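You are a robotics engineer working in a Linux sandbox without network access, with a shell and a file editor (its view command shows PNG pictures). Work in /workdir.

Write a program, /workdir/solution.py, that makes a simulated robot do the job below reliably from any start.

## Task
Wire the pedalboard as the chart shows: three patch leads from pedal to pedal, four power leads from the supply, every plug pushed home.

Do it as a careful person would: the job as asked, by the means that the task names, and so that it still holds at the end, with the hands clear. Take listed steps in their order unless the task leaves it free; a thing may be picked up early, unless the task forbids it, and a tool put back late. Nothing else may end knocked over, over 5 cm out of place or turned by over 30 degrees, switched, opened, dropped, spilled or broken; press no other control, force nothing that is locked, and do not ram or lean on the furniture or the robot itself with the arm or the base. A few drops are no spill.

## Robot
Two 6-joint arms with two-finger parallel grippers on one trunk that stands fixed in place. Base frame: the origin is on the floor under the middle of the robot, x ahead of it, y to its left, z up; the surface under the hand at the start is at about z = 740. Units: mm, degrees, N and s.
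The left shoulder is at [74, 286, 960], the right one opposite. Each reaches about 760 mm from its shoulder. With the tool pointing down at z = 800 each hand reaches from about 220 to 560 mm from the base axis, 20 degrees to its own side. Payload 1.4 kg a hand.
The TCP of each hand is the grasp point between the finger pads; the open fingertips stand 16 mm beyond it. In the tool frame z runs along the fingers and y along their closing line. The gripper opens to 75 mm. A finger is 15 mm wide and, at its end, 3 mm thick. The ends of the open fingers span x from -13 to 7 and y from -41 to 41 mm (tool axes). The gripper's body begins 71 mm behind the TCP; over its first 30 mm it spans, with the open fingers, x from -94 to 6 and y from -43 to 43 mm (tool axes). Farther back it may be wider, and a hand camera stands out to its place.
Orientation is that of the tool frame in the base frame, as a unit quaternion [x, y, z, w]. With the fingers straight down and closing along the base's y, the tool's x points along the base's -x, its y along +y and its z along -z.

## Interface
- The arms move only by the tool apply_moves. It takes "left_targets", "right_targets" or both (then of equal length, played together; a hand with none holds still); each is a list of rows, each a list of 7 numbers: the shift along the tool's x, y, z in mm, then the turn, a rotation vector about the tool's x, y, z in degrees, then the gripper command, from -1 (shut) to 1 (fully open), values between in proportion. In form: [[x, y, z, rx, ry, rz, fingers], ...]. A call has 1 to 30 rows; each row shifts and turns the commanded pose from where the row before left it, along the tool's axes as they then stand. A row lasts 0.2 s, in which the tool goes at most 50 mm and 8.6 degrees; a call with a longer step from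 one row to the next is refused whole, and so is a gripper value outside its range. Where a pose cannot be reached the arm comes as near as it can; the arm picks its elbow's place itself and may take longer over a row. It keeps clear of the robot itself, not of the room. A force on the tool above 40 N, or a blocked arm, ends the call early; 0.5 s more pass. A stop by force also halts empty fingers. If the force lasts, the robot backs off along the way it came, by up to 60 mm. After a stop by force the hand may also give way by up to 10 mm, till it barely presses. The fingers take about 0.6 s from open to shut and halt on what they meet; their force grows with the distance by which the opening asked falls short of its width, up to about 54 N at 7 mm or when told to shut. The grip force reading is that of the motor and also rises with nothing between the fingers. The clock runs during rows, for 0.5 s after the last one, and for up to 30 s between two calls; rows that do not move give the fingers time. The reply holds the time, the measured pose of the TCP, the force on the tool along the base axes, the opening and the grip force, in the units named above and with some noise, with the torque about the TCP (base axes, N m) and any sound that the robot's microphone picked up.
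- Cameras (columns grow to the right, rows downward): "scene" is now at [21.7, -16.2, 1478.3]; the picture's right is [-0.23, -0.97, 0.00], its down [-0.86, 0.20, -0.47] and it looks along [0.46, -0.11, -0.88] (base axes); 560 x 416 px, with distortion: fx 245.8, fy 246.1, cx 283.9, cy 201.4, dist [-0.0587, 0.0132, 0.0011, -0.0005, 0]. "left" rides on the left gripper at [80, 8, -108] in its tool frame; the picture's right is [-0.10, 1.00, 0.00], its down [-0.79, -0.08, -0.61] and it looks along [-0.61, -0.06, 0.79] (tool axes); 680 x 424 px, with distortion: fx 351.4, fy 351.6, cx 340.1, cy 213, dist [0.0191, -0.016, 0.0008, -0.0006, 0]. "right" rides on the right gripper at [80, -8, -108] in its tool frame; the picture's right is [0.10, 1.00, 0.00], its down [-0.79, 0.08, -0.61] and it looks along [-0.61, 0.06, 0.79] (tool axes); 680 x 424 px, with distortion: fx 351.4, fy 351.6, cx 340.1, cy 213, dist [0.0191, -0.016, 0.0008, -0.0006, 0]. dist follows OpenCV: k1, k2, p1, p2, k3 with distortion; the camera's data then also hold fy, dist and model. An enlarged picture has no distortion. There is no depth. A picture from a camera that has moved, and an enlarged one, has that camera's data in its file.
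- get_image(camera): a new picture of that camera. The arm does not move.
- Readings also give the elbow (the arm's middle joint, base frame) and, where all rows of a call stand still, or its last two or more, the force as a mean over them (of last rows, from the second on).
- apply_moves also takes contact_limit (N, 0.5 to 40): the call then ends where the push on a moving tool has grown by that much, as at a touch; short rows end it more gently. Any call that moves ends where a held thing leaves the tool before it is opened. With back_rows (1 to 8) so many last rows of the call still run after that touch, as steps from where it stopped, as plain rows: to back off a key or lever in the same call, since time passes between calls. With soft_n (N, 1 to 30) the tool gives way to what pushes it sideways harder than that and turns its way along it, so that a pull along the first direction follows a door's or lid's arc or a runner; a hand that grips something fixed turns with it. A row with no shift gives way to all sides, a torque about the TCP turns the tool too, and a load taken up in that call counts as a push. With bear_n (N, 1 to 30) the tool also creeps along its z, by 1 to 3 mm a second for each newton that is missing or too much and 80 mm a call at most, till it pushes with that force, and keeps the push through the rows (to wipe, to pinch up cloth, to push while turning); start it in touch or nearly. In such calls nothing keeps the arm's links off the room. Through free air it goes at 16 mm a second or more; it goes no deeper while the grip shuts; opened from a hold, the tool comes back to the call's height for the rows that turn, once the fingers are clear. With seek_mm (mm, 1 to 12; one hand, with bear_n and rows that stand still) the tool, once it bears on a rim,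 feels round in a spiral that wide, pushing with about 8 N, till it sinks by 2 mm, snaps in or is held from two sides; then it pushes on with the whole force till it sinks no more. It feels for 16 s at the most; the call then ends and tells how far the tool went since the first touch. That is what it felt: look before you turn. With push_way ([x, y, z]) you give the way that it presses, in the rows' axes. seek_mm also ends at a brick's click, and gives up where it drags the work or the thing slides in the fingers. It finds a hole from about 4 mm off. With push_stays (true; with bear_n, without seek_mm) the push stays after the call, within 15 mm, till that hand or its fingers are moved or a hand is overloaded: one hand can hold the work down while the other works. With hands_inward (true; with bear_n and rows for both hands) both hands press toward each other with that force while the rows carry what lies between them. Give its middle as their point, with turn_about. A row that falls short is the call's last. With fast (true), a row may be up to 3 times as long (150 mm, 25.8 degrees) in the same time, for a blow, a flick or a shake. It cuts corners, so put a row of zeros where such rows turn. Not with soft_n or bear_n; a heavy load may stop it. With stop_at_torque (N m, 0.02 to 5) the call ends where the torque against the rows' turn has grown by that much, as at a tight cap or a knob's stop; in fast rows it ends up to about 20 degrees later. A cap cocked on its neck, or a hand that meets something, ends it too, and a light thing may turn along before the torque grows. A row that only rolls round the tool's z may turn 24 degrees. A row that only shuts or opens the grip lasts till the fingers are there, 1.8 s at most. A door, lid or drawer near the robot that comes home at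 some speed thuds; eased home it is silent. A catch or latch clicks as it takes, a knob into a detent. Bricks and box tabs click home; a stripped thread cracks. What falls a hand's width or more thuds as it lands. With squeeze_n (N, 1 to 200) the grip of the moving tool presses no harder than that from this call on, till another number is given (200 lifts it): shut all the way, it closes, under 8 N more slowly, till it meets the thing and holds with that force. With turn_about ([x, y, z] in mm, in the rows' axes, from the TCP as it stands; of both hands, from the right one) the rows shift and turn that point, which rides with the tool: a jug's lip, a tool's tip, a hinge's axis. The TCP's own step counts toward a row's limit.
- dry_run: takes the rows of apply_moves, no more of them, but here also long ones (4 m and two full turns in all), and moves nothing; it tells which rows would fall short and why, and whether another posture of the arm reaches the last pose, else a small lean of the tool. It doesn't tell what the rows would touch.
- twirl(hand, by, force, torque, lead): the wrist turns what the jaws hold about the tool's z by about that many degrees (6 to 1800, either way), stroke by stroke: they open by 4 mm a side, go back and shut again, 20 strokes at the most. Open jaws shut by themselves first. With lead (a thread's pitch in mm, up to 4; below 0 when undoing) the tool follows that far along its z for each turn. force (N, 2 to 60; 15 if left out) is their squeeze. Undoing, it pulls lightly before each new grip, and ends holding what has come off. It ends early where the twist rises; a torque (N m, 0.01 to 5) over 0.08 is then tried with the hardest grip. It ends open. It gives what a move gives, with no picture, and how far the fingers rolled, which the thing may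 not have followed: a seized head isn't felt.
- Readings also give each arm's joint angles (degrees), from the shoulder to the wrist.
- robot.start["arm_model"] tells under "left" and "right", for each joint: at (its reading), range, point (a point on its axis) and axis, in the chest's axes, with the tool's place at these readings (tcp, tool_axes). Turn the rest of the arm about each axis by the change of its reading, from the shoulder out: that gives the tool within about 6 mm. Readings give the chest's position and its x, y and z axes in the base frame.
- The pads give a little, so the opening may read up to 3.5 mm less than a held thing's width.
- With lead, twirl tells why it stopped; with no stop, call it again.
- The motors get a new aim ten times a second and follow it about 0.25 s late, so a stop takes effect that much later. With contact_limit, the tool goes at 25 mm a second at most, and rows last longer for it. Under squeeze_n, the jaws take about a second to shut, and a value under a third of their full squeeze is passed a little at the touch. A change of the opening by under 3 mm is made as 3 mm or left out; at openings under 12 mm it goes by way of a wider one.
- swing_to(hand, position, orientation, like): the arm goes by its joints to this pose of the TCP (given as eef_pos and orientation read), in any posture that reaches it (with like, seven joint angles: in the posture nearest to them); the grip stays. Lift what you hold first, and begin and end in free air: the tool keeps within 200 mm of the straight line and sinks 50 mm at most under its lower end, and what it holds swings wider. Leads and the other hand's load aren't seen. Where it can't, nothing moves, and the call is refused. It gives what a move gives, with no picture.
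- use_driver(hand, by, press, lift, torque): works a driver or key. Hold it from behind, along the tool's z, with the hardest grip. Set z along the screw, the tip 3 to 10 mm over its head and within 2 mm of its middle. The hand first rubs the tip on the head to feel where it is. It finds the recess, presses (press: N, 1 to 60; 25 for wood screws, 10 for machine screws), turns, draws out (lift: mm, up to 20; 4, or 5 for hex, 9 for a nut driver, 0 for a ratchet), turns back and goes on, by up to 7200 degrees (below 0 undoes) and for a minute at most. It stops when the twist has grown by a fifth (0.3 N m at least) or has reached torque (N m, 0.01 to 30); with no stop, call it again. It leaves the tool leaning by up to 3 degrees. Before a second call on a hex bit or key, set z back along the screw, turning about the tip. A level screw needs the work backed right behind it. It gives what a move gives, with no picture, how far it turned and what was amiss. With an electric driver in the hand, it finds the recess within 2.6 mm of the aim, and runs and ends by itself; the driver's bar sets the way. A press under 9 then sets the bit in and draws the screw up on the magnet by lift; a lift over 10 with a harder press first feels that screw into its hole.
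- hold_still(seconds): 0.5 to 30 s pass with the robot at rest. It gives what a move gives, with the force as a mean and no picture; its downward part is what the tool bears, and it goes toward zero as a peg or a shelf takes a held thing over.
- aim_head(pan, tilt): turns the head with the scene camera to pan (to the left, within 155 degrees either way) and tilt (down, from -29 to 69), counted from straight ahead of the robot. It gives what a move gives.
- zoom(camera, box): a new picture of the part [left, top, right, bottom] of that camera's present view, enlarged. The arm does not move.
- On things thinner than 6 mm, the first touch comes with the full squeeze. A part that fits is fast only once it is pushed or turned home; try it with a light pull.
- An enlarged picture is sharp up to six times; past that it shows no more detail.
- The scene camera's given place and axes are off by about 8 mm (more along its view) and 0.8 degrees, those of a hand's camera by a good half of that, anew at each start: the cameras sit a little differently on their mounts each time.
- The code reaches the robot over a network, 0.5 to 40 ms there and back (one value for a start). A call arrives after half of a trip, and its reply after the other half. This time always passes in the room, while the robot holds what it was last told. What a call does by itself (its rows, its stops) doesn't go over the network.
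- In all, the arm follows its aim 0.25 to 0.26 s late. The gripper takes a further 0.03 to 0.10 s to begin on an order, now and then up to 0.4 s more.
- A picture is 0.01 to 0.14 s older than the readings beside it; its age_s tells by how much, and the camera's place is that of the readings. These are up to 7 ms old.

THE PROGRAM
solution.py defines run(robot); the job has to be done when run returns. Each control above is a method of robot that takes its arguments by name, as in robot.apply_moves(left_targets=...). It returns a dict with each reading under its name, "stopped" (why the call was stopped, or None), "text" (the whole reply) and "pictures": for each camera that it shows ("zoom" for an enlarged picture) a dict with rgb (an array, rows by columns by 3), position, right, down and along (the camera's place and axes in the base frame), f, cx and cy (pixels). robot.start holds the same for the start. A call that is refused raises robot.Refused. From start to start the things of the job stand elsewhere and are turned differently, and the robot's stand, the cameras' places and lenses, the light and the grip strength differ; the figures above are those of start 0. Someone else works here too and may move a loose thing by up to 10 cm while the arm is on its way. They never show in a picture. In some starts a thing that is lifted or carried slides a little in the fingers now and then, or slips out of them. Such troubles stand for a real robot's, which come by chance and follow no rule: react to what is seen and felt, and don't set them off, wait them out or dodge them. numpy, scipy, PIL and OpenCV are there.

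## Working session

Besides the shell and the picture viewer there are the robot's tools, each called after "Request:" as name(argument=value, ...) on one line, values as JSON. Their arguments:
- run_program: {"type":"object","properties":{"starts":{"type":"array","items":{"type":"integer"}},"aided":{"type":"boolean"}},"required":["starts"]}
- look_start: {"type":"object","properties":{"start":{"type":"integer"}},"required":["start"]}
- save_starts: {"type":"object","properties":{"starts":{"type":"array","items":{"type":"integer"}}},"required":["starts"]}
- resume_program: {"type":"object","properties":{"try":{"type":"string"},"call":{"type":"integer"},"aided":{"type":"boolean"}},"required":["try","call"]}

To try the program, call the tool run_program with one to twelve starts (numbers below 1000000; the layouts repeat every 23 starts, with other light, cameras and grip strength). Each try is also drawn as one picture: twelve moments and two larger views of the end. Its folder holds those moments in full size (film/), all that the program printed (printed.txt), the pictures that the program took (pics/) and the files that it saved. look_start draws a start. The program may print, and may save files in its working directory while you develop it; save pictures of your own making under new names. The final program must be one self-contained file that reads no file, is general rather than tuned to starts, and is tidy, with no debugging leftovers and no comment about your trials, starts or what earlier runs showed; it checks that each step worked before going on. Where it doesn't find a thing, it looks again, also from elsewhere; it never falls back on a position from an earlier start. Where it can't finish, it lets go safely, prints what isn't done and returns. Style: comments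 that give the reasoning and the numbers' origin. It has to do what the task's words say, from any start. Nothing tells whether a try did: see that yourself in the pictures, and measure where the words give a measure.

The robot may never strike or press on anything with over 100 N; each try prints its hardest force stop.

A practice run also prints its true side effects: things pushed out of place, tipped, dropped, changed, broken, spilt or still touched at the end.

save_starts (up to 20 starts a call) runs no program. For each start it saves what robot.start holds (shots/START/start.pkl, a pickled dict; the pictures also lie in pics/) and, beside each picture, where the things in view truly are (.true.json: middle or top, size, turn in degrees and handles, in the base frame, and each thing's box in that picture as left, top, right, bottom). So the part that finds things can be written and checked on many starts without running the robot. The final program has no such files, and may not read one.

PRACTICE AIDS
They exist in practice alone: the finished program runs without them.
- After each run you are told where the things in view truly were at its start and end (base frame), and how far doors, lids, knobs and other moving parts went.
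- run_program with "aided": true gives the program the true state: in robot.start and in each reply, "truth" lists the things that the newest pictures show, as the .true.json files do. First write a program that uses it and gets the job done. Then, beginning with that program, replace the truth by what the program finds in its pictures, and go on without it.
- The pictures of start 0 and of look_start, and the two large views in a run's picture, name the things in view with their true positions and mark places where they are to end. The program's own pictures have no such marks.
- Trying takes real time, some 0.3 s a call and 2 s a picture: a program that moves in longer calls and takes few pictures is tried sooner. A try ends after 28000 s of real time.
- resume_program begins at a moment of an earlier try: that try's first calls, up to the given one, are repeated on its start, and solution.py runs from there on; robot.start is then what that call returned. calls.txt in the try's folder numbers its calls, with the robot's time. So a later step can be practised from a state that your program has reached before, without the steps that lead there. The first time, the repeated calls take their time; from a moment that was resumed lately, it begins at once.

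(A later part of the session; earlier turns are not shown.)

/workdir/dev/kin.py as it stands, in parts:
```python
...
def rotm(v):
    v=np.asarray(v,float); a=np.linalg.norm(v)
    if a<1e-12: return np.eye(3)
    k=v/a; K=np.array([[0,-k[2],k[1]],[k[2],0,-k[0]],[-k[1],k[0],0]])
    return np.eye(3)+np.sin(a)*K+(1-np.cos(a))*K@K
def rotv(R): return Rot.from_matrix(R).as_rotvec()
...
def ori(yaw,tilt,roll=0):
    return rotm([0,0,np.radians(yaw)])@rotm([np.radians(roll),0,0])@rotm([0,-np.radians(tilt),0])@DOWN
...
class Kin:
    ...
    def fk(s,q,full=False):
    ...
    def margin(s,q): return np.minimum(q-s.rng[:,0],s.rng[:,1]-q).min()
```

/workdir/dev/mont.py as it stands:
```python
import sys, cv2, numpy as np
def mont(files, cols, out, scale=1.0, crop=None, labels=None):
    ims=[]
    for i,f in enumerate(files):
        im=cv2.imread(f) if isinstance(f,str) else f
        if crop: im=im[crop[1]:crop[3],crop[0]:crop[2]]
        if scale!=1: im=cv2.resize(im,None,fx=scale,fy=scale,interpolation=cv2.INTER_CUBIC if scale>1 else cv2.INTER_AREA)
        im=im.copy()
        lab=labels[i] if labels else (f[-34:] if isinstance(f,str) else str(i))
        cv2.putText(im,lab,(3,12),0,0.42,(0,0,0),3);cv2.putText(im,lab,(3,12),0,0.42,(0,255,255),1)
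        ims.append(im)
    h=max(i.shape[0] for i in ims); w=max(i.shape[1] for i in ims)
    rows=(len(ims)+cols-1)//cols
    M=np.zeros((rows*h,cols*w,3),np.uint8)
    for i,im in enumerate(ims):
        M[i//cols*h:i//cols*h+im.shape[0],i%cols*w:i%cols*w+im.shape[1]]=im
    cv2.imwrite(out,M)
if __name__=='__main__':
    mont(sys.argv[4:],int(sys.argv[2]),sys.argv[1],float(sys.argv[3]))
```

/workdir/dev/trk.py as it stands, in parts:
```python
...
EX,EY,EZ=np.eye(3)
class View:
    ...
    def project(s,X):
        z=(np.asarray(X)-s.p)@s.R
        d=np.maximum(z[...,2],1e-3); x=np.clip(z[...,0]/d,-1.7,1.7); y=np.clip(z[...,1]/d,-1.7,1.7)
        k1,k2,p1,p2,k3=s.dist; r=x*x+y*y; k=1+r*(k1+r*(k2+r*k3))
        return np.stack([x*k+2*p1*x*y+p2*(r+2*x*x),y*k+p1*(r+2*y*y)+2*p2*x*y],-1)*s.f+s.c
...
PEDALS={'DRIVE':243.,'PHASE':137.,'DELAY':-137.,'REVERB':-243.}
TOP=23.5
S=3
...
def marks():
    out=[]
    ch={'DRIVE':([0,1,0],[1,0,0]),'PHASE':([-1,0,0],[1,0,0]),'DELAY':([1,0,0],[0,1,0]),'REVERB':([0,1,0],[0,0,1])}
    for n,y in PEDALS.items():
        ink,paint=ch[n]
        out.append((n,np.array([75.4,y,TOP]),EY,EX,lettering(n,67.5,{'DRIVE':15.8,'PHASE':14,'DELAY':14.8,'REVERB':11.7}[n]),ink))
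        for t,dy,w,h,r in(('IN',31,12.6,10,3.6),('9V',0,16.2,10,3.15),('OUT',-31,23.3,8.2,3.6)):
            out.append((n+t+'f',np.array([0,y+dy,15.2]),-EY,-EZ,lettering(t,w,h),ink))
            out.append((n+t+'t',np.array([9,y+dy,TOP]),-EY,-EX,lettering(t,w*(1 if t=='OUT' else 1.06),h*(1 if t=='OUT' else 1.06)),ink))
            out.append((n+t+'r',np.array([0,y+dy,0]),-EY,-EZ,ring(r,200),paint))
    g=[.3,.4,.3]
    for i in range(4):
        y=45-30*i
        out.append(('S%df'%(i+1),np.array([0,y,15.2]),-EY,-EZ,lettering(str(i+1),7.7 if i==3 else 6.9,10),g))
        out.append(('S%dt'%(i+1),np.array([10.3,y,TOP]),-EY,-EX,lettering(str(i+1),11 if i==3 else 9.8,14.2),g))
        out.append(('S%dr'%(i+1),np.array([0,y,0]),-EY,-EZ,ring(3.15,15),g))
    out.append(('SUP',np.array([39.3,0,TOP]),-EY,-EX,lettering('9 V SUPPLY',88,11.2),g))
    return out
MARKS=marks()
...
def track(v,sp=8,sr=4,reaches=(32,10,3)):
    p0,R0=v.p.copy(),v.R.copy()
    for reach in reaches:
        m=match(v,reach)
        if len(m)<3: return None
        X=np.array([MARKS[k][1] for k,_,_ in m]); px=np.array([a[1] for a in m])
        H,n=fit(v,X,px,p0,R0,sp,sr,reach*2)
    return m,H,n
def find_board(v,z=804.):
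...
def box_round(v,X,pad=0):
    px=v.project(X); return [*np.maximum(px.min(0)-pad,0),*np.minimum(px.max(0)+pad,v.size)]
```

Request:
run_program(starts=[0])

```text
start 0: the program ran to its end; ended at 44 s after 33 calls; force stops 0; side effects: none; picture: runs/007_start0/film.png
truly, at the start (base frame, mm): orange patch lead middle [298.0, 83.0, 743.0]; orange patch plug middle [319.0, 184.0, 746.0], turned -54.0 degrees; orange patch plug middle [281.0, -19.0, 747.0], turned 136.0 degrees; orange patch lead middle [313.0, -253.0, 743.0]; orange patch plug middle [321.0, -151.0, 746.0], turned -164.0 degrees; orange patch plug middle [305.0, -356.0, 746.0], turned -164.0 degrees; blue patch lead middle [276.0, 11.0, 743.0]; blue patch plug middle [274.0, 193.0, 746.0], turned 168.0 degrees; blue patch plug middle [278.0, -166.0, 746.0], turned -165.0 degrees; black power lead middle [356.0, 87.0, 742.0]; black power plug middle [372.0, 238.0, 745.0], turned -176.0 degrees; black power plug middle [340.0, -64.0, 745.0], turned -176.0 degrees; white power lead middle [441.0, -301.0, 742.0]; white power plug middle [442.0, -192.0, 745.0], turned -167.0 degrees; white power plug middle [440.0, -410.0, 745.0], turned -169.0 degrees; white power lead middle [459.0, 19.0, 742.0]
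truly, at the end (base frame, mm): orange patch lead middle [298.0, 83.0, 743.0]; orange patch plug middle [319.0, 184.0, 746.0], turned -54.0 degrees; orange patch plug middle [281.0, -19.0, 747.0], turned 136.0 degrees; orange patch lead middle [313.0, -253.0, 743.0]; orange patch plug middle [321.0, -151.0, 746.0], turned -164.0 degrees; orange patch plug middle [305.0, -356.0, 746.0], turned -164.0 degrees; blue patch lead middle [276.0, 11.0, 743.0]; blue patch plug middle [274.0, 193.0, 746.0], turned 168.0 degrees; blue patch plug middle [278.0, -166.0, 746.0], turned -165.0 degrees; black power lead middle [356.0, 87.0, 742.0]; black power plug middle [372.0, 238.0, 745.0], turned -176.0 degrees; black power plug middle [340.0, -64.0, 745.0], turned -176.0 degrees; white power lead middle [441.0, -301.0, 742.0]; white power plug middle [442.0, -192.0, 745.0], turned -167.0 degrees; white power plug middle [440.0, -410.0, 745.0], turned -169.0 degrees; white power lead middle [459.0, 19.0, 742.0]
, 0.0, 129.3, -2.2, 97.8, 16.7] 40.0 stopped in row 10 (left hand): the force on the tool changed by as much as was asked; the commanded pose now lies on the row's line, as far along as the tool got
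t: 40.0
left_eef_pos: [400.1, 198.7, 750.6]
left_orientation: [-0.002, 0.976, 0.001, 0.22]
left_force: [0.1, 0.6, 0.7]
left_ft_torque: [-0.01, -0.01, -0.01]
left_gripper_width: 11.6
left_gripper_force: 0.1
left_joint angles: [18.2, 28.6, 0.0, 129.3, -2.2, 97.8, 16.7]
left_elbow: [198.9, 254.0, 1192.0]
right_eef_pos: [166.7, -480.0, 1002.1]
right_orientation: [0.26, 0.966, -0.003, 0.002]
right_force: [-0.3, 1.0, 0.3]
right_ft_torque: [0.0, -0.01, 0.0]
right_gripper_width: 75.0
right_gripper_force: 0.0
right_joint angles: [-54.2, -5.3, 0.0, 104.5, 80.4, 90.2, -24.1]
right_elbow: [56.9, -296.0, 1222.9]
left joints allow a turn about the tool's z of: [140.0, -100.0]
chest position: [-0.2, 0.2, 959.8]
chest axes: [[1.0, 0.0, 0.0], [0.0, 1.0, 0.0], [0.0, 0.0, 1.0]]
head pan, tilt: [-13.4, 61.8]
stopped in row 10 (left hand): the force on the tool changed by as much as was asked; the commanded pose now lies on the row's line, as far along as the tool got
t: 40.0
left_eef_pos: [400.1, 198.7, 750.6]
left_orientation: [-0.002, 0.976, 0.001, 0.22]
left_force: [0.1, 0.6, 0.7]
left_ft_torque: [-0.01, -0.01, -0.01]
left_gripper_width: 11.6
left_gripper_force: 0.1
left_joint angles: [18.2, 28.6, 0.0, 129.3, -2.2, 97.8, 16.7]
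left_elbow: [198.9, 254.0, 1192.0]
right_eef_pos: [166.7, -480.0, 1002.1]
right_orientation: [0.26, 0.966, -0.003, 0.002]
right_force: [-0.3, 1.0, 0.3]
right_ft_torque: [0.0, -0.01, 0.0]
right_gripper_width: 75.0
right_gripper_force: 0.0
right_joint angles: [-54.2, -5.3, 0.0, 104.5, 80.4, 90.2, -24.1]
right_elbow: [56.9, -296.0, 1222.9]
left joints allow a turn about the tool's z of: [140.0, -100.0]
chest position: [-0.2, 0.2, 959.8]
chest axes: [[1.0, 0.0, 0.0], [0.0, 1.0, 0.0], [0.0, 0.0, 1.0]]
head pan, tilt: [-13.4, 61.8]
stopped in row 10 (left hand): the force on the tool changed by as much as was asked; the commanded pose now lies on the row's line, as far along as the tool got
[399.8, 199.3, 750.8] [2.2, -0.3, -2.5]
[399.8, 199.1, 750.7] [0.6, 0.5, -0.6]
[397.5, 200.6, 777.9] [-0.002, 0.977, 0.002, 0.215] [1.8, -0.3, -0.9]
[399.6, 199.6, 797.7] 43.8 t: 43.8
left_eef_pos: [399.6, 199.6, 797.7]
left_orientation: [-0.002, 0.976, 0.002, 0.216]
left_force: [0.1, 0.2, -1.5]
left_ft_torque: [-0.03, -0.06, 0.03]
left_gripper_width: 11.6
left_gripper_forc
```

```bash
cd /workdir; head -28 runs/007_start0/printed.txt | sed 's/dc .*moved/moved/'
```

```text
step moved [0.2 0.3 0.5 0.1 0.6 0.3] off [ 0.09 -0.43 -0.28  0.4  -0.12  0.23] pos [ 1.25 -2.07  4.18] [-1.0, 0.4, 0.9]
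step moved [0.  0.4 0.1 0.1 0.  0. ] off [-0.16 -0.28 -0.43  0.25 -0.37 -0.02] pos [ 2.51 -1.78  3.9 ] [0.1, 0.1, 0.5]
step moved [0.2 0.1 0.5 0.  0.2 0. ] off [-0.21 -0.43 -0.18  0.   -0.42 -0.27] pos [ 2.47 -1.42  3.88] [-0.1, 1.9, -0.1]
step moved [0.2 0.2 0.5 0.  0.3 0.4] off [-0.26 -0.48  0.07 -0.25 -0.37 -0.12] pos [ 1.94 -0.61  2.92] [2.1, -0.1, -1.5]
step moved [0.2 0.2 0.2 0.3 0.1 0.1] off [-0.31 -0.53  0.02 -0.2  -0.52 -0.27] pos [ 2.92 -0.64  4.1 ] [1.3, -1.2, 0.4]
step moved [0.3 0.3 0.6 0.  0.4 0.4] off [-0.26 -0.48  0.37 -0.45 -0.37 -0.12] pos [ 1.6  -0.1   2.23] [0.5, 0.5, 0.8]
step moved [0.3 0.5 0.  0.2 0.3 0.2] off [-0.21 -0.23  0.12 -0.5  -0.32 -0.17] pos [ 2.18 -0.41  1.32] [-2.6, 2.9, 0.0]
step moved [0.  0.  0.  0.1 0.  0. ] off [ 0.04  0.02  0.37 -0.15 -0.07  0.08] pos [-1.    0.5  -0.97] [0.6, -0.5, 0.0]
step moved [-0.2  0.  -0.5  0.1 -0.2 -0.1] off [ 0.09  0.27  0.12  0.2  -0.02  0.23] pos [-2.18  0.36 -1.9 ] [1.7, -1.0, -0.8]
step moved [-0.3 -0.3  0.  -0.3 -0.1 -0.1] off [0.04 0.22 0.37 0.15 0.13 0.38] pos [-3.16  1.69 -2.88] [0.3, -1.6, -0.3]
step moved [ 0.  -0.1 -0.3 -0.1 -0.1 -0.4] off [0.29 0.37 0.32 0.3  0.28 0.23] pos [-4.03  1.18 -3.62] [-1.0, 0.9, -0.6]
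step moved [-0.4 -0.7  0.1 -0.6 -0.4 -0.2] off [ 0.14 -0.08  0.67 -0.05  0.13  0.28] pos [-3.29  1.22 -2.2 ] [0.3, 0.0, -0.8]
step moved [-0.2  0.  -0.5  0.   0.  -0.1] off [0.19 0.17 0.42 0.2  0.38 0.43] pos [-3.05  1.33 -2.52] [-0.6, 0.0, -0.7]
step moved [-0.4 -0.4 -0.2 -0.5 -0.3 -0.6] off [ 0.04  0.02  0.47 -0.05  0.33  0.08] pos [-2.6  1.7 -2.1] [3.2, -3.2, -0.5]
ramp moved [2.1 1.8 2.5 1.7 1.6 2.1] off [-0.26 -0.58  0.57 -0.75 -0.47 -0.22] pos [ 1.15 -0.64  2.07] [-1.3, 1.5, 1.3]
ramp moved [-1.9 -1.6 -2.4 -1.5 -1.6 -1.9] off [0.24 0.22 0.57 0.15 0.33 0.28] pos [-4.1  1.6 -3.6] [-0.5, 0.2, -2.1]
ramp moved [2.  1.8 1.7 2.  1.7 1.9] off [-0.16 -0.38 -0.13 -0.25 -0.37 -0.22] pos [ 2.85 -1.64  3.17] [0.2, 0.0, 0.0]
ramp moved [-2.  -1.8 -2.1 -1.6 -1.8 -1.6] off [0.24 0.22 0.17 0.55 0.23 0.58] pos [-4.   0.7 -2.9] [-0.4, -0.6, -0.7]
jump moved [2.1 1.7 2.  1.6 1.9 1.6] off [-0.06 -0.48 -0.23 -0.25 -0.27 -0.22] pos [ 3.75 -2.34  4.07] [-0.3, -0.8, 0.1]
jump moved [-2.4 -2.  -1.5 -2.  -2.1 -2.1] off [-0.06 -0.08  0.67  0.15  0.03  0.08] pos [-3.5  2.9 -2.2] [-3.3, 0.8, 0.1]
dither moved [ 0.8  1.6  0.1 -3.1  1.7  1.1] off [ 0.05 -0.12  0.11 -0.34 -0.08  0.29] pos [ 1.11 -1.34  1.11] [1.0, -0.5, -0.9]
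dither moved [-1.1  1.2  0.9  0.8  0.2  0.7] off [ 0.03 -0.09  0.28 -0.13  0.06 -0.1 ] pos [-0.69  0.34 -0.18] [0.4, 0.2, 0.6]
dither moved [-1.5 -0.4 -1.1  1.4  0.1 -0.4] off [-0.   -0.16  0.14  0.07  0.09  0.08] pos [-0.52  0.43  0.61] [0.7, -1.2, -0.9]
dither moved [-1.7 -0.8  0.5 -0.6  2.3  1.9] off [-0.14 -0.45  0.62  0.02 -0.2  -0.03] pos [-2.21  1.82  0.4 ] [-0.7, 0.7, -0.6]
every row is in reach
go left [400. 200. 770.] err [-1.4 -1.   2.1] [0.1 0.  0.4] F [2.2, -1.9, -0.7] w 11.6 0.1 q [18.2, 24.6, 0.0, 128.4, 3.3, 97.7, 16.9] 37.5 
go left [400. 200. 740.] err [ 0.1 -1.3 10.6] [ 0.1 -0.4  0.2] F [0.1, 0.6, 0.7] w 11.6 0.1 q [18.2, 28.6, 0.0, 129.3, -2.2, 97.8, 16.7] 40.0 stopped in row 10 (left hand): the force on the tool changed by as much as was asked; the commanded pose now lies on the row's line, as far along as the tool got
t: 40.0
```

```bash
cd /workdir; python3 - <<'E'
import sys,pickle; sys.path.insert(0,'/workdir/dev')
from trk import *
D,X=pickle.load(open('dev/cal2.pkl','rb'))
top=np.array([m[1][2]==TOP for m in MARKS]); rg=np.array([m[0][-1]=='r' for m in MARKS])
k=np.polyfit(X[top,0],X[top,2],1)[0]; G=rotm([0,k,0]); t=-(X[rg]@G.T).mean(0)+[-0.4,0,0]
Xg=X@G.T+t
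g={}
for m,x in zip(MARKS,Xg):
    n=m[0]
    for p in PEDALS:
        if n.startswith(p) and n!=p: n=n[len(p):]
    g.setdefault(n,[]).append(x-[0,m[1][1],0])
for n,a in g.items(): print(n,np.mean(a,0).round(2),end='; ')
E
cat > dev/arm.py <<'E'
import numpy as np, cv2
from kin import *
import trk
from trk import *
RAD=np.pi/180
TABLE=-41.
def yaw_of(R): return np.degrees(np.arctan2(-R[0,1],R[1,1]))
def wrap(a): return (a+180)%360-180
class Arm:
    SPREAD=np.r_[[1,.8,.8,2.5,2.5,3],[4.5]*3,[.4]*3,[12]*3,[.3,.4,1.5],.15,.4]
    def __init__(s,cell,name):
        s.cell=cell; s.robot=cell.robot; s.name=name; s.side=1 if name=='left' else -1
        s.kin=Kin(s.robot.start,name); s.slack=np.zeros(6); s.q=s.kin.at.copy()
        s.x=np.zeros(20); s.x[16]=-.9; s.x[18:]=.3,.9; s.C=np.diag(s.SPREAD**2)
        s.read(s.robot.start); s.cmd=s.read_pose; s.width=75.; s.aim=s.q.copy()
    def read(s,r):
        s.read_pose=np.array(r[s.name+'_eef_pos'],float),Rot.from_quat(r[s.name+'_orientation']).as_matrix()
        q=np.array(r[s.name+'_joint angles'])[J]
        s.slack=np.clip(s.slack-(q-s.q),-np.array([.12,.02,.01,.01,.04,.03]),[.12,.02,.01,.01,.04,.03]); s.q=q
        s.force=np.array(r[s.name+'_force']); s.opening=r[s.name+'_gripper_width']; s.grip=r[s.name+'_gripper_force']
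    def model(s,q):
        p,R,P,A=s.kin.fk(q,True)
        tau=np.array([sum(m*np.cross(c-P[i],[0,0,-9.81e-3])@A[i] for c,m in((P[4],.35),(P[5],.35),(P[5]+50*R[:,2],.6))) for i in(3,4)])
        d=s.x[:6].copy(); d[3:5]+=tau*s.x[18:]
        p,R,P,A=s.kin.fk(q+d,True)
        o,B=s.cell.board; Q=rotm(s.x[15:18]*RAD)@B.T
        return Q@(p-o)+s.x[12:15],Q@R,(P-o)@Q.T+s.x[12:15],A@Q.T,tau
    def pose(s):
        p,R,_,_,_=s.model(s.q+s.slack)
        p0,R0=s.kin.fk(s.q)
        return p+R@R0.T@(s.read_pose[0]-p0),R
    def solve(s,p,R,q=None):
        if q is None:
            foot=s.model(s.q)[2][0]; az=np.degrees(np.arctan2(p[1]-foot[1],p[0]-foot[0]))
            q=np.array([-s.side*az,30,100,40,90,s.side*wrap(yaw_of(R)-az)])
        q=np.array(q,float)
        for it in range(40):
            a,Q,P,A,_=s.model(q)
            e=np.r_[p-a,200*rotv(R@Q.T)]
            if np.linalg.norm(e)<0.05: break
            Jm=np.vstack([np.cross(A,a-P).T,200*A.T])
            d=np.degrees(np.linalg.solve(Jm.T@Jm+25*np.eye(6),Jm.T@e))
            q+=d*min(1,20/np.abs(d).max()); q[2]=max(q[2],5)
        return q,(s.kin.margin(q) if np.linalg.norm(e)<0.5 else -99)
    def place(s,v):
        p,R=s.pose(); p0,R0=s.read_pose[0],s.kin.fk(s.q)[1]
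        M=R@rotm(s.x[9:12]*RAD)@R0.T
        v.p=p+M@(v.given[0]-p0)+R@s.x[6:9]; v.R=M@v.given[1]
    def sens(s,v):
        p,R,P,A,tau=s.model(s.q)
        turn=lambda a,o:np.vstack([np.cross(a,v.p-o).T,a.T])*RAD; shift=lambda a:np.vstack([a.T,0*a.T])
        Jq=turn(A,P)
        return np.hstack([Jq,shift(R.T),turn(R.T,p),shift(np.eye(3)),turn(np.eye(3),s.x[12:15]),Jq[:,3:5]*tau])
    def look(s,box=None,learn=True):
        r=s.robot.get_image(camera=s.name) if box is None else s.robot.zoom(camera=s.name,box=[float(b) for b in box])
        v=View(list(r['pictures'].values())[0]); v.given=v.p,v.R; s.place(v); v.marks=0
        if not learn: return v
        Jm=s.sens(v); N=np.diag(np.r_[[.35]*3,[.1*RAD]*3]**2); C=Jm@s.C@Jm.T+N
        p0,R0=v.p,v.R; first=np.sqrt(np.trace(C[3:,3:]))>RAD
        a=track(v,sp=np.sqrt(np.trace(C[:3,:3])),sr=np.sqrt(np.trace(C[3:,3:]))/RAD,reaches=(32,10,3) if first else (8,3))
        if a is None or (a[2]<3).sum()<(10 if first else 5):
            v.p,v.R=p0,R0; print('no board',a and len(a[2])); return v
        m,H,n=a; v.marks=(n<3).sum(); p1,R1=v.p,v.R
        Cm=np.linalg.inv(H+np.diag([1e-2]*3+[100]*3)); x0=s.x.copy()
        for it in range(4):
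            s.place(v); Jm=s.sens(v); e=np.r_[p1-v.p,rotv(R1@v.R.T)]
            if it==0: e0=e
            Kg=s.C@Jm.T@np.linalg.inv(Jm@s.C@Jm.T+N+Cm); s.x=x0+Kg@(e+Jm@(s.x-x0))
        s.C=s.C-Kg@Jm@s.C; s.place(v)
        print(' look',s.name,v.marks,'inn',e0[:3].round(1),(e0[3:]/RAD).round(2),'res',e[:3].round(1),(e[3:]/RAD).round(2))
        return v
    def rows(s,qs):
        out=[]; p,R=s.cmd
        for q in qs:
            p1,R1=s.kin.fk(q); rv=rotv(R.T@R1); n=int(max(1,np.ceil(np.linalg.norm(p1-p)/49),np.ceil(np.linalg.norm(rv)/RAD/8.5)))
            for i in range(n):
                out.append([*((R@rotm(rv*i/n)).T@(p1-p)/n),*(rv/n/RAD),s.width/37.5-1])
            p,R=p1,R1
        return out,(p,R)
    def send(s,qs,**k):
        rows,end=s.rows(qs)
        while rows:
            r=s.robot.apply_moves(**{s.name+'_targets':np.array(rows[:30]).tolist()},**k); rows=rows[30:]
            s.read(r); s.last=r
            if r['stopped']:
                print(' stop:',r['stopped']); s.cmd=s.read_pose[0],end[1]; s.aim=s.q.copy(); return r['stopped']
        s.cmd=end; s.aim=qs[-1]
    def path(s,*targets,step=30):
        qs=[]; q=s.aim; p,R=s.model(q)[:2]
        for p1,R1 in targets:
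            p1=np.array(p1,float); y0=yaw_of(R); dy=wrap(yaw_of(R1)-y0)
            q1=s.solve(p1,R1)[0]
            turn=s.side*((q1[5]-q[5])-(q1[0]-q[0])); dy+=360*round((turn-dy)/360)
            rest=rotv((rotm(EZ*dy*RAD)@R).T@R1)
            n=int(max(1,np.ceil(np.linalg.norm(p1-p)/step),np.ceil((abs(dy)+np.linalg.norm(rest)/RAD)/7)))
            for t in np.arange(1,n+1)/n:
                q,m=s.solve(p+t*(p1-p),rotm(EZ*dy*t*RAD)@R@rotm(rest*t),q); qs.append(q)
                if m<0: print(' path margin',m,q.round())
            p,R=p1,R1
        return qs
    def go(s,*targets,step=30,still=1,**k):
        qs=s.path(*targets,step=step); return s.send(qs+[qs[-1]]*still,**k)
    def home_in(s,p,R,tol=1.,tries=6):
        goal=s.solve(p,R,s.q)[0]
        for i in range(tries):
            e=p-s.pose()[0]
            if np.linalg.norm(e)<tol and np.abs(goal-s.q).max()<1: break
            d=goal-s.q-s.slack
            lag=np.array([.25,.38,.2,.3,.3,.25])
            want=goal+lag*np.tanh(d/.12)+[0,.1,-.15,0,0,0]
            s.send([want,want])
        print(' home',i,(s.pose()[0]-p).round(1))
    def jaws(s,w,wait=3,**k):
        s.width=w; return s.send([s.aim]*wait,**k)
class Cell:
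    def __init__(s,robot):
        s.robot=robot; s.board=(np.array([480.,0,781]),np.eye(3))
        s.arms={h:Arm(s,h) for h in('left','right')}
    def park(s,a):
        o,B=s.board; a.go((B.T@(np.array([170,480*a.side,1000])-o),B.T@ori(30*a.side,0)))
    def scene(s,X=None):
        r=s.robot.get_image(camera='scene') if X is None else s.robot.zoom(camera='scene',box=[float(b) for b in box_round(s.wide,X)])
        v=View(list(r['pictures'].values())[0])
        if hasattr(s,'head'): v.p,v.R=s.head
        return v
    def setup(s):
        for a in s.arms.values(): s.park(a)
        s.robot.aim_head(pan=0,tilt=62)
        v=s.wide=s.scene(); sc,o,B=find_board(v); pg,Rg=v.p,v.R
        v.p,v.R=s.head=(v.p-o)@B,B.T@v.R
        z=s.scene(np.array([[x,y,z] for x in(-10,130) for y in(-300,300) for z in(-40,30)]))
        track(z,8,1); v.p,v.R=s.head=z.p,z.R
        B=Rg@z.R.T; o=pg-B@z.p; o[2]=781; s.board=o,rotm([0,0,rotv(B)[2]]); print('board',o,np.degrees(rotv(B)))
    def calibrate(s,a):
        y=a.side
        for p,yaw,tilt in(((-40,140*y,150),0,10),((-120,200*y,70),-60*y,25),((-50,120*y,40),0,25),((-130,60*y,70),60*y,25)):
            a.width=30; a.go((p,ori(yaw,tilt)),still=2); a.look()
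        print(a.x.round(2),np.sqrt(np.diag(a.C)).round(2))
E
python3 - <<'E'
import re
s=open('/workdir/dev/trk.py').read()
s=s.replace("TOP=23.5","TOP=23.2").replace("np.array([0,y+dy,15.2])","np.array([0,y+dy,14.75])").replace("np.array([0,y,15.2])","np.array([0,y,14.75])").replace("np.array([0,y+dy,0])","np.array([-.4,y+dy,0])").replace("np.array([0,y,0])","np.array([-.4,y,0])")
s=s.replace("np.array([75.4,y,TOP])","np.array([75.6,y+{'DRIVE':-.2,'PHASE':-.3,'DELAY':.6,'REVERB':-.1}[n],TOP])").replace("np.array([9,y+dy,TOP])","np.array([9.1,y+dy,TOP])").replace("np.array([10.3,y,TOP])","np.array([10.6,y+.2,TOP])").replace("np.array([39.3,0,TOP])","np.array([39.6,-.6,TOP])")
open('/workdir/dev/trk.py','w').write(s)
E
cat > dev/rec.py <<'E'
import pickle, numpy as np
np.set_printoptions(precision=2,suppress=True,linewidth=200)
class Rec:
    """logs every call"""
    def __init__(s,robot): s.r=robot; s.start=robot.start; s.Refused=robot.Refused; s.log=[]; s.truth=robot.start.get('truth'); s.n=0
    def __getattr__(s,n):
        def f(**k):
            r=getattr(s.r,n)(**k); s.n+=1
            if r.get('truth'): s.truth=r['truth']
            return r
        return f
E
cat > solution.py <<'E'
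import sys; sys.path.insert(0,'/workdir/dev')
from arm import *
from rec import Rec
def run(robot):
    robot=Rec(robot); c=Cell(robot); c.setup()
    a=c.arms['right']; c.calibrate(a)
    def tb(P):
        o,B=np.array([514.5,-122,781]),rotm([0,0,2.95*RAD]); return (np.array(P)-o)@B
    def show(name='orange'):
        print('   T',robot.n,[(t['name'][-4:],tb(t['centre']).round(1).tolist(),t.get('yaw'),t.get('tilt')) for t in robot.truth if name in t['name'] and t['centre'][1]<-100])
    # gripper seen from the side
    P=tb([321,-151,746.5]); Q=tb([305,-356,746.5]); d=(P-Q)/np.linalg.norm(P-Q); yaw=np.degrees(np.arctan2(d[1],d[0]))
    R=ori(yaw,25); G=P-d*14
    a.width=30; a.go((G+[0,0,45],R),still=2); v=a.look()
    uv=v.project(P); print('plug at',uv); v=a.look([uv[0]-110,max(0,uv[1]-70),uv[0]+110,uv[1]+70],learn=False)
    T=G-R[:,2]*10
    a.go((T+[0,0,6],R)); a.home_in(T,R); v=a.look(learn=False);  print('plug at',v.project(P), 'tcp at',v.project(a.pose()[0]))
    a.look([250,110,420,214],learn=False)
    a.jaws(0,5); print('grip',a.opening,a.grip,a.pose()[0]-T,a.force)
    a.look([250,110,420,214],learn=False); show()
    a.go((T+[0,0,60],R)); a.look(learn=False); a.look([250,110,420,214],learn=False); show()
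    c.scene(np.array([[-300,-350,-41],[-300,80,-41],[50,-350,30],[50,80,30]])); show()
    a.go((T+[0,0,160],R)); c.scene(np.array([[-300,-350,-41],[-300,80,-41],[50,-350,30],[50,80,30]])); show()
    a.go((T+[0,0,260],R),still=5); c.scene(); show(); print(a.pose()[0])
    a.go(([-110,-270,230],R),still=5); show(); c.scene(); show()
    a.go(([-110,-260,170],R),([-100,-170,60],ori(70,25)),([-70,-168,12],ori(0,25)),step=20); c.scene(np.array([[-300,-350,-41],[-300,80,-41],[50,-350,30],[50,80,30]])); show()
    a.look(); a.look([250,110,420,214],learn=False); print(a.pose())
E
```

```text
DRIVE [75.68 -0.18 23.06]; INf [ 0.03  0.02 14.62]; INt [ 9.08  0.1  23.03]; INr [-0.4   0.02 -0.01]; 9Vf [ 0.03  0.17 14.82]; 9Vt [ 9.170e+00 -1.000e-02  2.304e+01]; 9Vr [-0.39  0.02 -0.01]; OUTf [ 0.04 -0.07 14.76]; OUTt [ 9.14 -0.07 23.02]; OUTr [-0.39  0.03 -0.01]; PHASE [75.62 -0.27 23.05]; DELAY [75.77  0.68 23.03]; REVERB [75.62 -0.08 23.02]; S1f [ 0.04 -0.1  14.77]; S1t [10.62 -0.07 23.06]; S1r [-0.43 -0.07  0.03]; S2f [ 0.03  0.31 14.9 ]; S2t [10.8   0.37 23.05]; S2r [-0.42 -0.08  0.03]; S3f [ 0.04  0.28 14.76]; S3t [10.63  0.33 23.05]; S3r [-0.42 -0.08  0.03]; S4f [ 0.04  0.13 14.52]; S4t [10.57  0.32 23.03]; S4r [-0.42 -0.08  0.02]; SUP [39.62 -0.61 22.96]; 
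```

Request:
run_program(starts=[0], aided=true)

```text
start 0: the program ran to its end; ended at 48 s after 41 calls; force stops 0; side effects: pb patch b a is still touched; picture: runs/008_start0/film.png
truly, at the start (base frame, mm): orange patch lead middle [298.0, 83.0, 743.0]; orange patch plug middle [319.0, 184.0, 746.0], turned -54.0 degrees; orange patch plug middle [281.0, -19.0, 747.0], turned 136.0 degrees; orange patch lead middle [313.0, -253.0, 743.0]; orange patch plug middle [321.0, -151.0, 746.0], turned -164.0 degrees; orange patch plug middle [305.0, -356.0, 746.0], turned -164.0 degrees; blue patch lead middle [276.0, 11.0, 743.0]; blue patch plug middle [274.0, 193.0, 746.0], turned 168.0 degrees; blue patch plug middle [278.0, -166.0, 746.0], turned -165.0 degrees; black power lead middle [356.0, 87.0, 742.0]; black power plug middle [372.0, 238.0, 745.0], turned -176.0 degrees; black power plug middle [340.0, -64.0, 745.0], turned -176.0 degrees; white power lead middle [441.0, -301.0, 742.0]; white power plug middle [442.0, -192.0, 745.0], turned -167.0 degrees; white power plug middle [440.0, -410.0, 745.0], turned -169.0 degrees; white power lead middle [459.0, 19.0, 742.0]
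truly, at the end (base frame, mm): orange patch lead middle [298.0, 83.0, 743.0]; orange patch plug middle [319.0, 184.0, 746.0], turned -54.0 degrees; orange patch plug middle [281.0, -19.0, 747.0], turned 136.0 degrees; orange patch lead middle [346.0, -260.0, 763.0]; orange patch plug middle [432.0, -228.0, 781.0], turned 110.0 degrees; orange patch plug middle [290.0, -344.0, 747.0], turned 174.0 degrees; blue patch lead middle [276.0, 11.0, 743.0]; blue patch plug middle [274.0, 193.0, 746.0], turned 168.0 degrees; blue patch plug middle [278.0, -166.0, 746.0], turned -165.0 degrees; black power lead middle [356.0, 87.0, 742.0]; black power plug middle [372.0, 238.0, 745.0], turned -176.0 degrees; black power plug middle [340.0, -64.0, 745.0], turned -176.0 degrees; white power lead middle [441.0, -301.0, 742.0]; white power plug middle [442.0, -192.0, 745.0], turned -167.0 degrees; white power plug middle [440.0, -410.0, 745.0], turned -169.0 degrees; white power lead middle [459.0, 19.0, 742.0]
] [-2.44  0.42  1.49] res [0. 0. 0.] [-0.01  0.    0.  ]
 look right 23 inn [-5.5 -0.   2.3] [-0.15  0.44  0.21] res [ 0.2 -0.   0.1] [0.01 0.05 0.07]
 look right 26 inn [-0.2  0.3 -0.3] [-0.12 -0.15 -0.07] res [-0.1  0.  -0.1] [-0.02 -0.09 -0.03]
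 look right 19 inn [-0.4  0.3  0.4] [-0.39 -0.23  0.15] res [ 0.2 -0.1  0.7] [-0.04  0.1   0.06]
[ 0.96  0.73 -0.02 -0.1   2.75 -0.9  -2.85  5.9  -0.12 -0.49 -0.18 -0.05 -6.78 14.83  7.31 -0.06 -0.8   0.    0.31  0.73] [0.72 0.43 0.44 0.38 0.13 0.45 1.5  0.5  3.02 0.13 0.12 0.4  2.91 5.69 5.11 0.15 0.34 0.73 0.13 0.36]
 look right 7 inn [ 0.7 -1.7  0.5] [-0.01 -0.12 -0.17] res [ 0.2 -0.3  0.5] [ 0.02  0.02 -0.12]
plug at [330.18 130.9 ]
 home 5 [1.3 1.6 3.3]
plug at [329.2 192.8] tcp at [327.34 199.26]
grip 12.1 54.2 [1.38 1.78 3.35] [-1.4 -0.7  6.6]
   T 27 [('lead', [-209.0, -120.4, -38.0], None, None), ('plug', [-196.7, -18.9, -34.0], 21.0, 90), ('plug', [-221.3, -222.9, -35.0], 176.0, 90)]
   T 30 [('lead', [-214.0, -120.1, -2.0], None, None), ('plug', [-201.8, -20.6, 20.0], -147.0, 90), ('plug', [-221.1, -218.9, -31.0], -93.0, 76)]
   T 31 [('lead', [-214.0, -120.1, -2.0], None, None), ('plug', [-201.8, -20.6, 20.0], -147.0, 90), ('plug', [-221.1, -218.9, -31.0], -93.0, 76)]
   T 33 [('lead', [-214.2, -105.1, 75.0], None, None), ('plug', [-201.8, -20.6, 117.0], -153.0, 90), ('plug', [-221.1, -160.8, -11.0], -95.0, 25)]
   T 35 [('lead', [-213.7, -95.1, 171.0], None, None), ('plug', [-201.8, -19.6, 221.0], -143.0, 90), ('plug', [-219.3, -125.9, 74.0], -95.0, 8)]
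[-198.9   -35.84  232.63]
 path margin -1.1659876873743968 [-13.  17.  78.  89.  63. -98.]
 path margin -4.201762248671528 [ -17.   21.   72.   92.   63. -101.]
 path margin -7.688538817278939 [ -20.   26.   65.   96.   63. -105.]
   T 36 [('lead', [-144.4, -266.9, 166.0], None, None), ('plug', [-133.6, -193.4, 217.0], -63.0, 90), ('plug', [-145.7, -291.9, 67.0], -94.0, 5)]
   T 37 [('lead', [-144.4, -266.9, 166.0], None, None), ('plug', [-133.6, -193.4, 217.0], -63.0, 90), ('plug', [-146.8, -292.8, 67.0], -95.0, 5)]
 path margin -3.6066682006219537 [ -20.   25.   70.   92.   63. -105.]
   T 39 [('lead', [-175.4, -129.1, -18.0], None, None), ('plug', [-87.8, -101.6, 0.0], 110.0, 90), ('plug', [-235.6, -210.2, -34.0], 174.0, 84)]
 look right 22 inn [ 0.2  0.4 -0.1] [-0.   -0.    0.06] res [ 0.   0.2 -0.1] [ 0.   -0.    0.05]
(array([ -93.56, -110.42,   11.71]), array([[-0.9 , -0.  ,  0.43],
       [ 0.  ,  1.  ,  0.01],
       [-0.43,  0.01, -0.9 ]]))
```

```bash
cd /workdir/runs/008_start0/pics;  python3 /workdir/dev/mont.py /workdir/dev/m1.png 4 0.72 $(ls *.png | grep -v 000_ | sed -n '7,22p')
```

```text
(no output)
```

View /workdir/dev/m1.png

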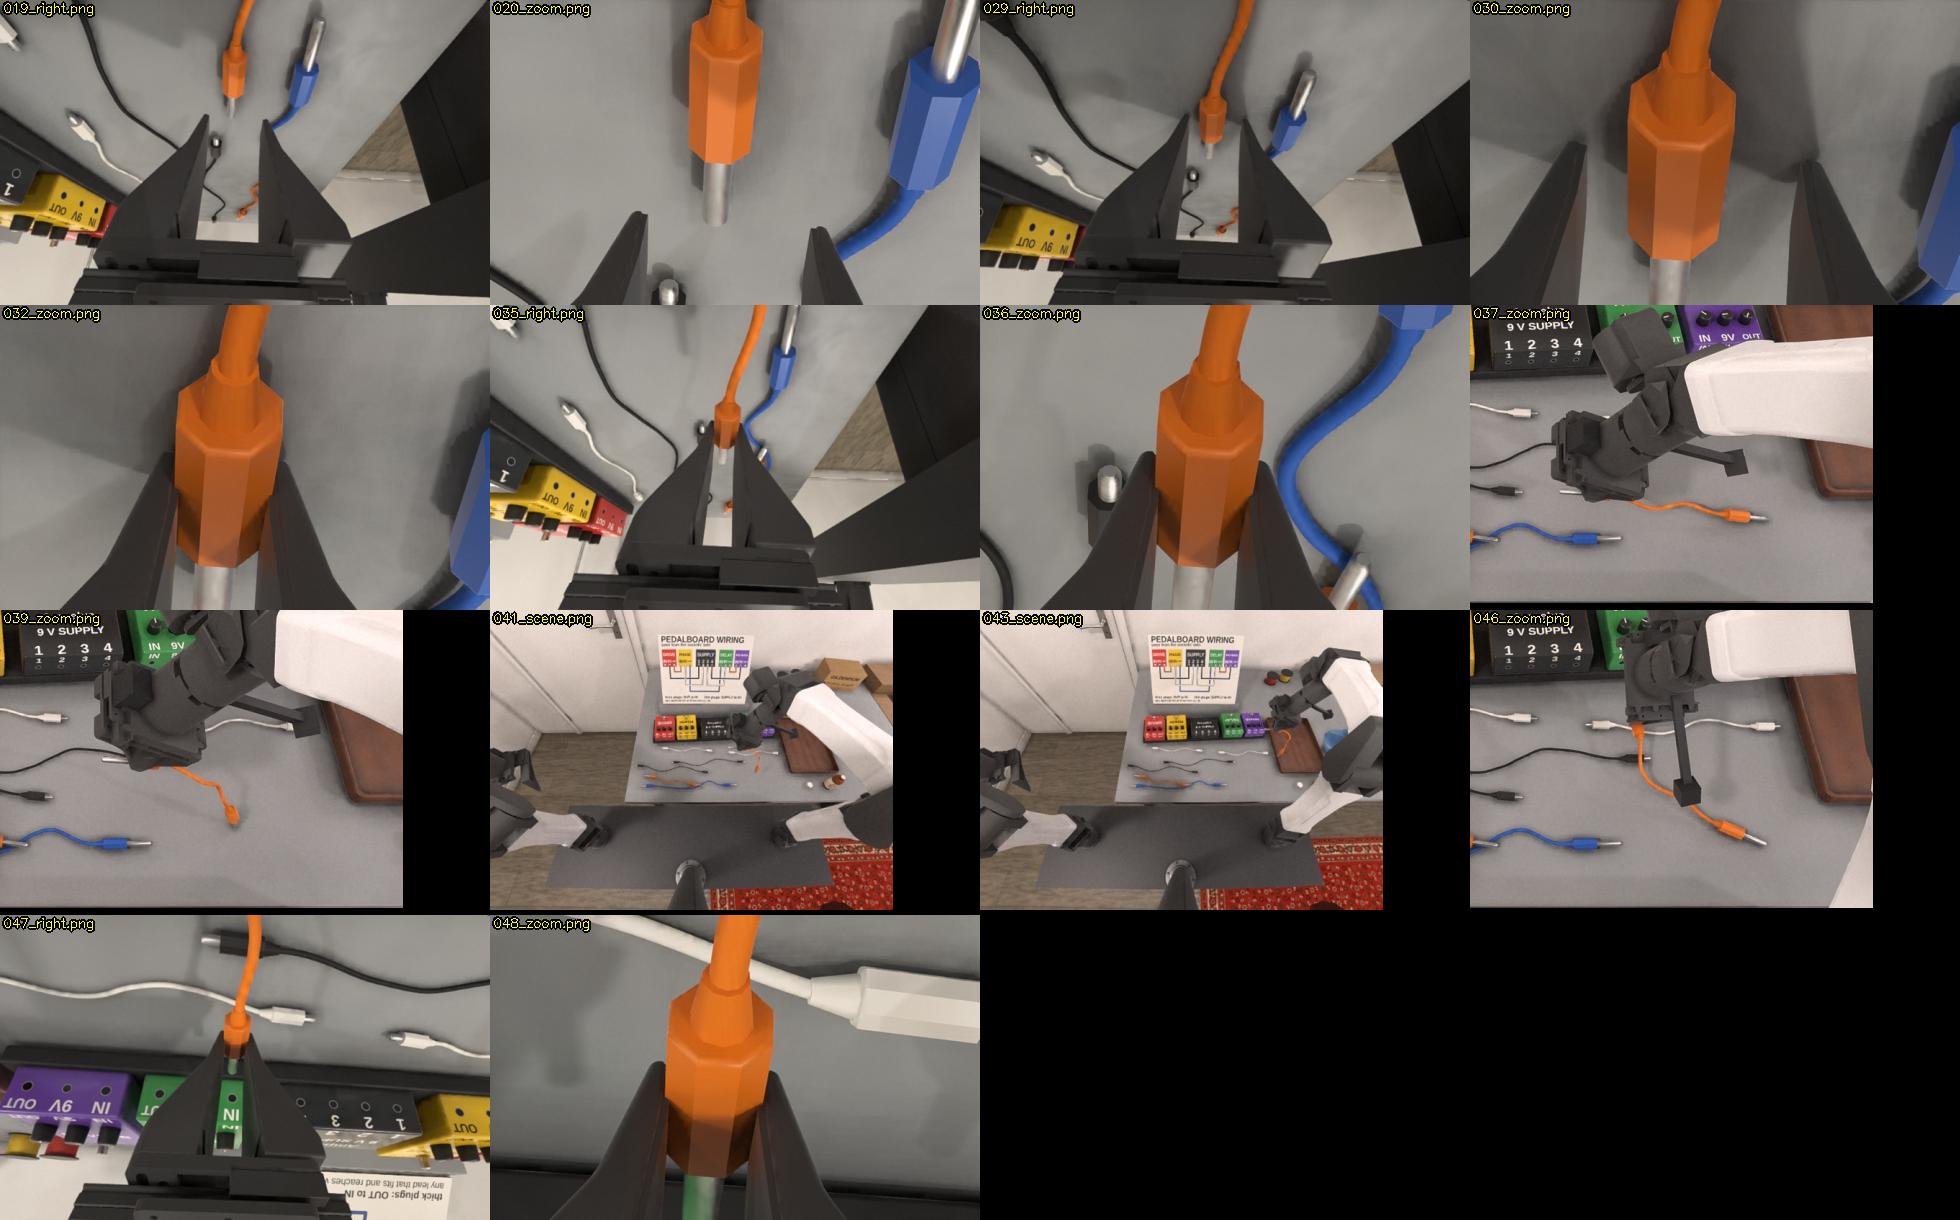

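```bash
cd /workdir; sed -i 's/^TOP=23.2/TOP=23.05/' dev/trk.py; cat >> dev/rec.py <<'E'
def checkpoint(c,robot,name,**extra):
    keep={}
    c.robot=None
    for a in c.arms.values(): a.robot=None
    pickle.dump((c,extra),open(f'ck_{name}.pkl','wb')); print('CHECKPOINT',name,robot.n)
    c.robot=robot
    for a in c.arms.values(): a.robot=robot
def restore(robot,path):
    c,extra=pickle.load(open(path,'rb')); c.robot=robot
    for a in c.arms.values(): a.robot=robot
    return c,extra
E
cat > solution.py <<'E'
import sys; sys.path.insert(0,'/workdir/dev')
from arm import *
from rec import *
def tb(P):
    o,B=np.array([514.5,-122,781]),rotm([0,0,2.95*RAD]); return (np.array(P)-o)@B
def run(robot):
    robot=Rec(robot); c=Cell(robot); c.setup()
    a=c.arms['right']; l=c.arms['left']; c.calibrate(a); c.park(a); c.calibrate(l)
    def show(name='orange'):
        print('   T',robot.n,[(t['name'][-4:],tb(t['centre']).round(1).tolist(),t.get('yaw'),t.get('tilt')) for t in robot.truth if name in t['name'] and t['centre'][1]<-100])
    l.width=75; l.go(([-150,230,60],ori(-90,40)))
    checkpoint(c,robot,'cal')
    P=tb([321,-151,746.5]); Q=tb([305,-356,746.5]); d=(P-Q)/np.linalg.norm(P-Q); yaw=np.degrees(np.arctan2(d[1],d[0]))
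    R=ori(yaw,25); G=P-d*14
    a.width=30; a.go((G+[0,0,45],R),still=2); v=a.look()
    T=G; T[2]=TABLE+19
    a.go((T+[0,0,6],R)); a.home_in(T,R)
    a.jaws(0,5); print('grip',a.opening,a.grip,a.pose()[0]-T,a.force)
    a.go((T+[0,0,30],R)); a.go(([-150,-20,40],ori(0,25)),still=2); va=a.look(); za=a.look([250,110,420,214],learn=False); show()
    v=l.look(); uv=v.project(a.pose()[0]+[10,0,20]); z=l.look([uv[0]-85,uv[1]-53,uv[0]+85,uv[1]+53],learn=False); show()
    pickle.dump((z,a.pose(),za),open('side.pkl','wb'))
    c.park(l)
    p,R=a.pose(); P=[tb(t['centre']) for t in robot.truth if t['name']=='orange patch plug' and t['centre'][2]>770][0]
    tip=R.T@(P+[33,0,0]-p); print('tip',tip); tip[1]=0
    S=np.array([0,-168,0.]); R=ori(0,25)
    a.go((S-R@tip+[-15,0,25],R),(S-R@tip+[-6,0,0],R)); a.look(); a.home_in(S-R@tip+[-4,0,0],R); v=a.look(); a.look([250,110,420,214],learn=False); show()
    checkpoint(c,robot,'pre',tip=tip)
    r=robot.apply_moves(right_targets=[[0,0,0,0,0,0,-1]]*5,bear_n=30,seek_mm=4,push_way=(R.T@EX).tolist()); a.read(r); print(r['text'][:400],r['stopped'])
    p,R=a.pose(); print('tip at',p+R@tip,a.force); a.look(); show()
    c.scene(np.array([[-150,-250,-41],[-150,-80,-41],[50,-250,30],[50,-80,30]]))
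E
```

```text
(no output)
```

Request:
run_program(starts=[0], aided=true)

```text
start 0: the program ran to its end; ended at 79 s after 44 calls; force stops 0; side effects: pb patch b a is still touched; picture: runs/009_start0/film.png
truly, at the start (base frame, mm): orange patch lead middle [298.0, 83.0, 743.0]; orange patch plug middle [319.0, 184.0, 746.0], turned -54.0 degrees; orange patch plug middle [281.0, -19.0, 747.0], turned 136.0 degrees; orange patch lead middle [313.0, -253.0, 743.0]; orange patch plug middle [321.0, -151.0, 746.0], turned -164.0 degrees; orange patch plug middle [305.0, -356.0, 746.0], turned -164.0 degrees; blue patch lead middle [276.0, 11.0, 743.0]; blue patch plug middle [274.0, 193.0, 746.0], turned 168.0 degrees; blue patch plug middle [278.0, -166.0, 746.0], turned -165.0 degrees; black power lead middle [356.0, 87.0, 742.0]; black power plug middle [372.0, 238.0, 745.0], turned -176.0 degrees; black power plug middle [340.0, -64.0, 745.0], turned -176.0 degrees; white power lead middle [441.0, -301.0, 742.0]; white power plug middle [442.0, -192.0, 745.0], turned -167.0 degrees; white power plug middle [440.0, -410.0, 745.0], turned -169.0 degrees; white power lead middle [459.0, 19.0, 742.0]
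truly, at the end (base frame, mm): orange patch lead middle [298.0, 83.0, 743.0]; orange patch plug middle [319.0, 184.0, 746.0], turned -54.0 degrees; orange patch plug middle [281.0, -19.0, 747.0], turned 136.0 degrees; orange patch lead middle [403.0, -280.0, 764.0]; orange patch plug middle [504.0, -284.0, 781.0], turned -4.0 degrees; orange patch plug middle [303.0, -262.0, 747.0], turned -168.0 degrees; blue patch lead middle [276.0, 11.0, 743.0]; blue patch plug middle [274.0, 193.0, 746.0], turned 168.0 degrees; blue patch plug middle [278.0, -166.0, 746.0], turned -165.0 degrees; black power lead middle [356.0, 87.0, 742.0]; black power plug middle [372.0, 238.0, 745.0], turned -176.0 degrees; black power plug middle [340.0, -64.0, 745.0], turned -176.0 degrees; white power lead middle [441.0, -301.0, 742.0]; white power plug middle [442.0, -192.0, 745.0], turned -167.0 degrees; white power plug middle [440.0, -410.0, 745.0], turned -169.0 degrees; white power lead middle [459.0, 19.0, 742.0]
[-7.7 12.5 -6.2] [ 0.02 -2.4  -4.28] res [-0.1  0.  -0. ] [-0.   -0.02 -0.  ]
 look left 20 inn [-6.2 -2.4  3.5] [-0.3  -0.62  0.14] res [ 0.1 -0.   0.6] [-0.03  0.1   0.05]
 look left 27 inn [ 0.8 -0.  -0.2] [-0.07 -0.08 -0.03] res [-0.   0.  -0.2] [-0.02 -0.06 -0.01]
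 path margin -0.4311934190527609 [ 49.  62.  40.  88. 113. 111.]
 path margin -8.8585436137502 [ 50.  66.  30.  97. 112. 120.]
 look left 18 inn [ 0.2 -0.7  0.8] [-0.17 -0.3  -0.34] res [-0.1  0.2  0.4] [-0.05 -0.01 -0.13]
[  0.21   0.64  -0.12  -3.27   0.59  -4.73  -0.39  -1.56   3.13  -0.12  -0.09   0.09 -17.01  11.39   5.47  -0.09  -0.61   0.52   0.33   0.71] [0.68 0.39 0.37 0.28 0.17 0.46 1.29 0.62 3.12 0.15 0.11 0.4  5.1  5.09 4.96 0.22 0.29 0.68 0.14 0.37]
CHECKPOINT cal 23
 look right 8 inn [ 0.5 -1.   0.3] [-0.04 -0.12 -0.05] res [ 0.2 -0.2  0.3] [ 0.   -0.02 -0.03]
 home 1 [-0.4 -0.5  0.3]
grip 11.7 53.9 [-0.64 -0.36  0.1 ] [-0.5 -1.   0.3]
 look right 29 inn [0.1 0.3 0.5] [ 0.03 -0.06 -0.02] res [0.1 0.2 0.3] [ 0.01 -0.03 -0.01]
   T 32 [('lead', [-245.0, -3.4, -1.0], None, None), ('plug', [-147.3, -12.4, 26.0], -90.0, 90), ('plug', [-333.4, 11.2, -55.0], -172.0, 52)]
 look left 11 inn [-0.5 -0.9  0.5] [-0.17  0.03  0.03] res [-0.1  0.1  0.5] [-0.03  0.09  0.01]
   T 34 [('lead', [-245.0, -3.4, -1.0], None, None), ('plug', [-147.3, -12.4, 26.0], -90.0, 90), ('plug', [-333.4, 11.2, -55.0], -172.0, 52)]
tip [-28.18   8.56  27.17]
 look right 21 inn [0.1 0.3 0.2] [-0.03  0.15  0.05] res [0.1 0.2 0.2] [-0.03  0.12  0.04]
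 home 2 [-0.6 -0.1 -0.6]
 look right 18 inn [-0.1  0.  -0.1] [-0.02  0.17 -0.05] res [-0.  0. -0.] [-0.01  0.14 -0.04]
   T 41 [('lead', [-139.4, -150.0, -18.0], None, None), ('plug', [-37.8, -160.3, -2.0], -105.0, 90), ('plug', [-236.0, -121.0, -34.0], -166.0, 82)]
CHECKPOINT pre 41
t: 79.0
left_eef_pos: [244.1, 478.2, 991.7]
left_orientation: [-0.249, 0.968, -0.018, -0.023]
left_force: [-0.1, -0.9, -0.6]
left_mean force: [-0.73, -0.92, -0.58]
left_ft_torque: [0.02, -0.05, -0.03]
left_gripper_width: 75.0
left_gripper_force: 0.0
left_joint angles: [-42.2, 8.9, 0.0, 93.0, 81.5, 89.4, -13.4]
left_elbow: [104.8, 340.9, 1221.0]
right_eef_pos: [501.5, -283.8, 792.5]
right_orientati None
tip at [  16.51 -168.44   -1.58] [-5.1 -1.   3.3]
 look right 18 inn [-1.6 -0.  -0.3] [-0.12  0.43  0.  ] res [-0.8  0.  -0. ] [-0.1   0.36  0.01]
   T 43 [('lead', [-119.5, -152.1, -17.0], None, None), ('plug', [-18.8, -161.2, 0.0], -4.0, 91), ('plug', [-218.4, -128.9, -34.0], -168.0, 82)]
```

```bash
cd /workdir/runs/009_start0/; tail -4 calls.txt; cd pics;  python3 /workdir/dev/mont.py /workdir/dev/m1.png 3 0.9 $(ls *.png | grep -v 000_ | tail -10 | sed '5d')
```

```text
41 67.2 s zoom
42 79.0 s apply_moves
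43 79.0 s get_image
44 79.2 s zoom
```

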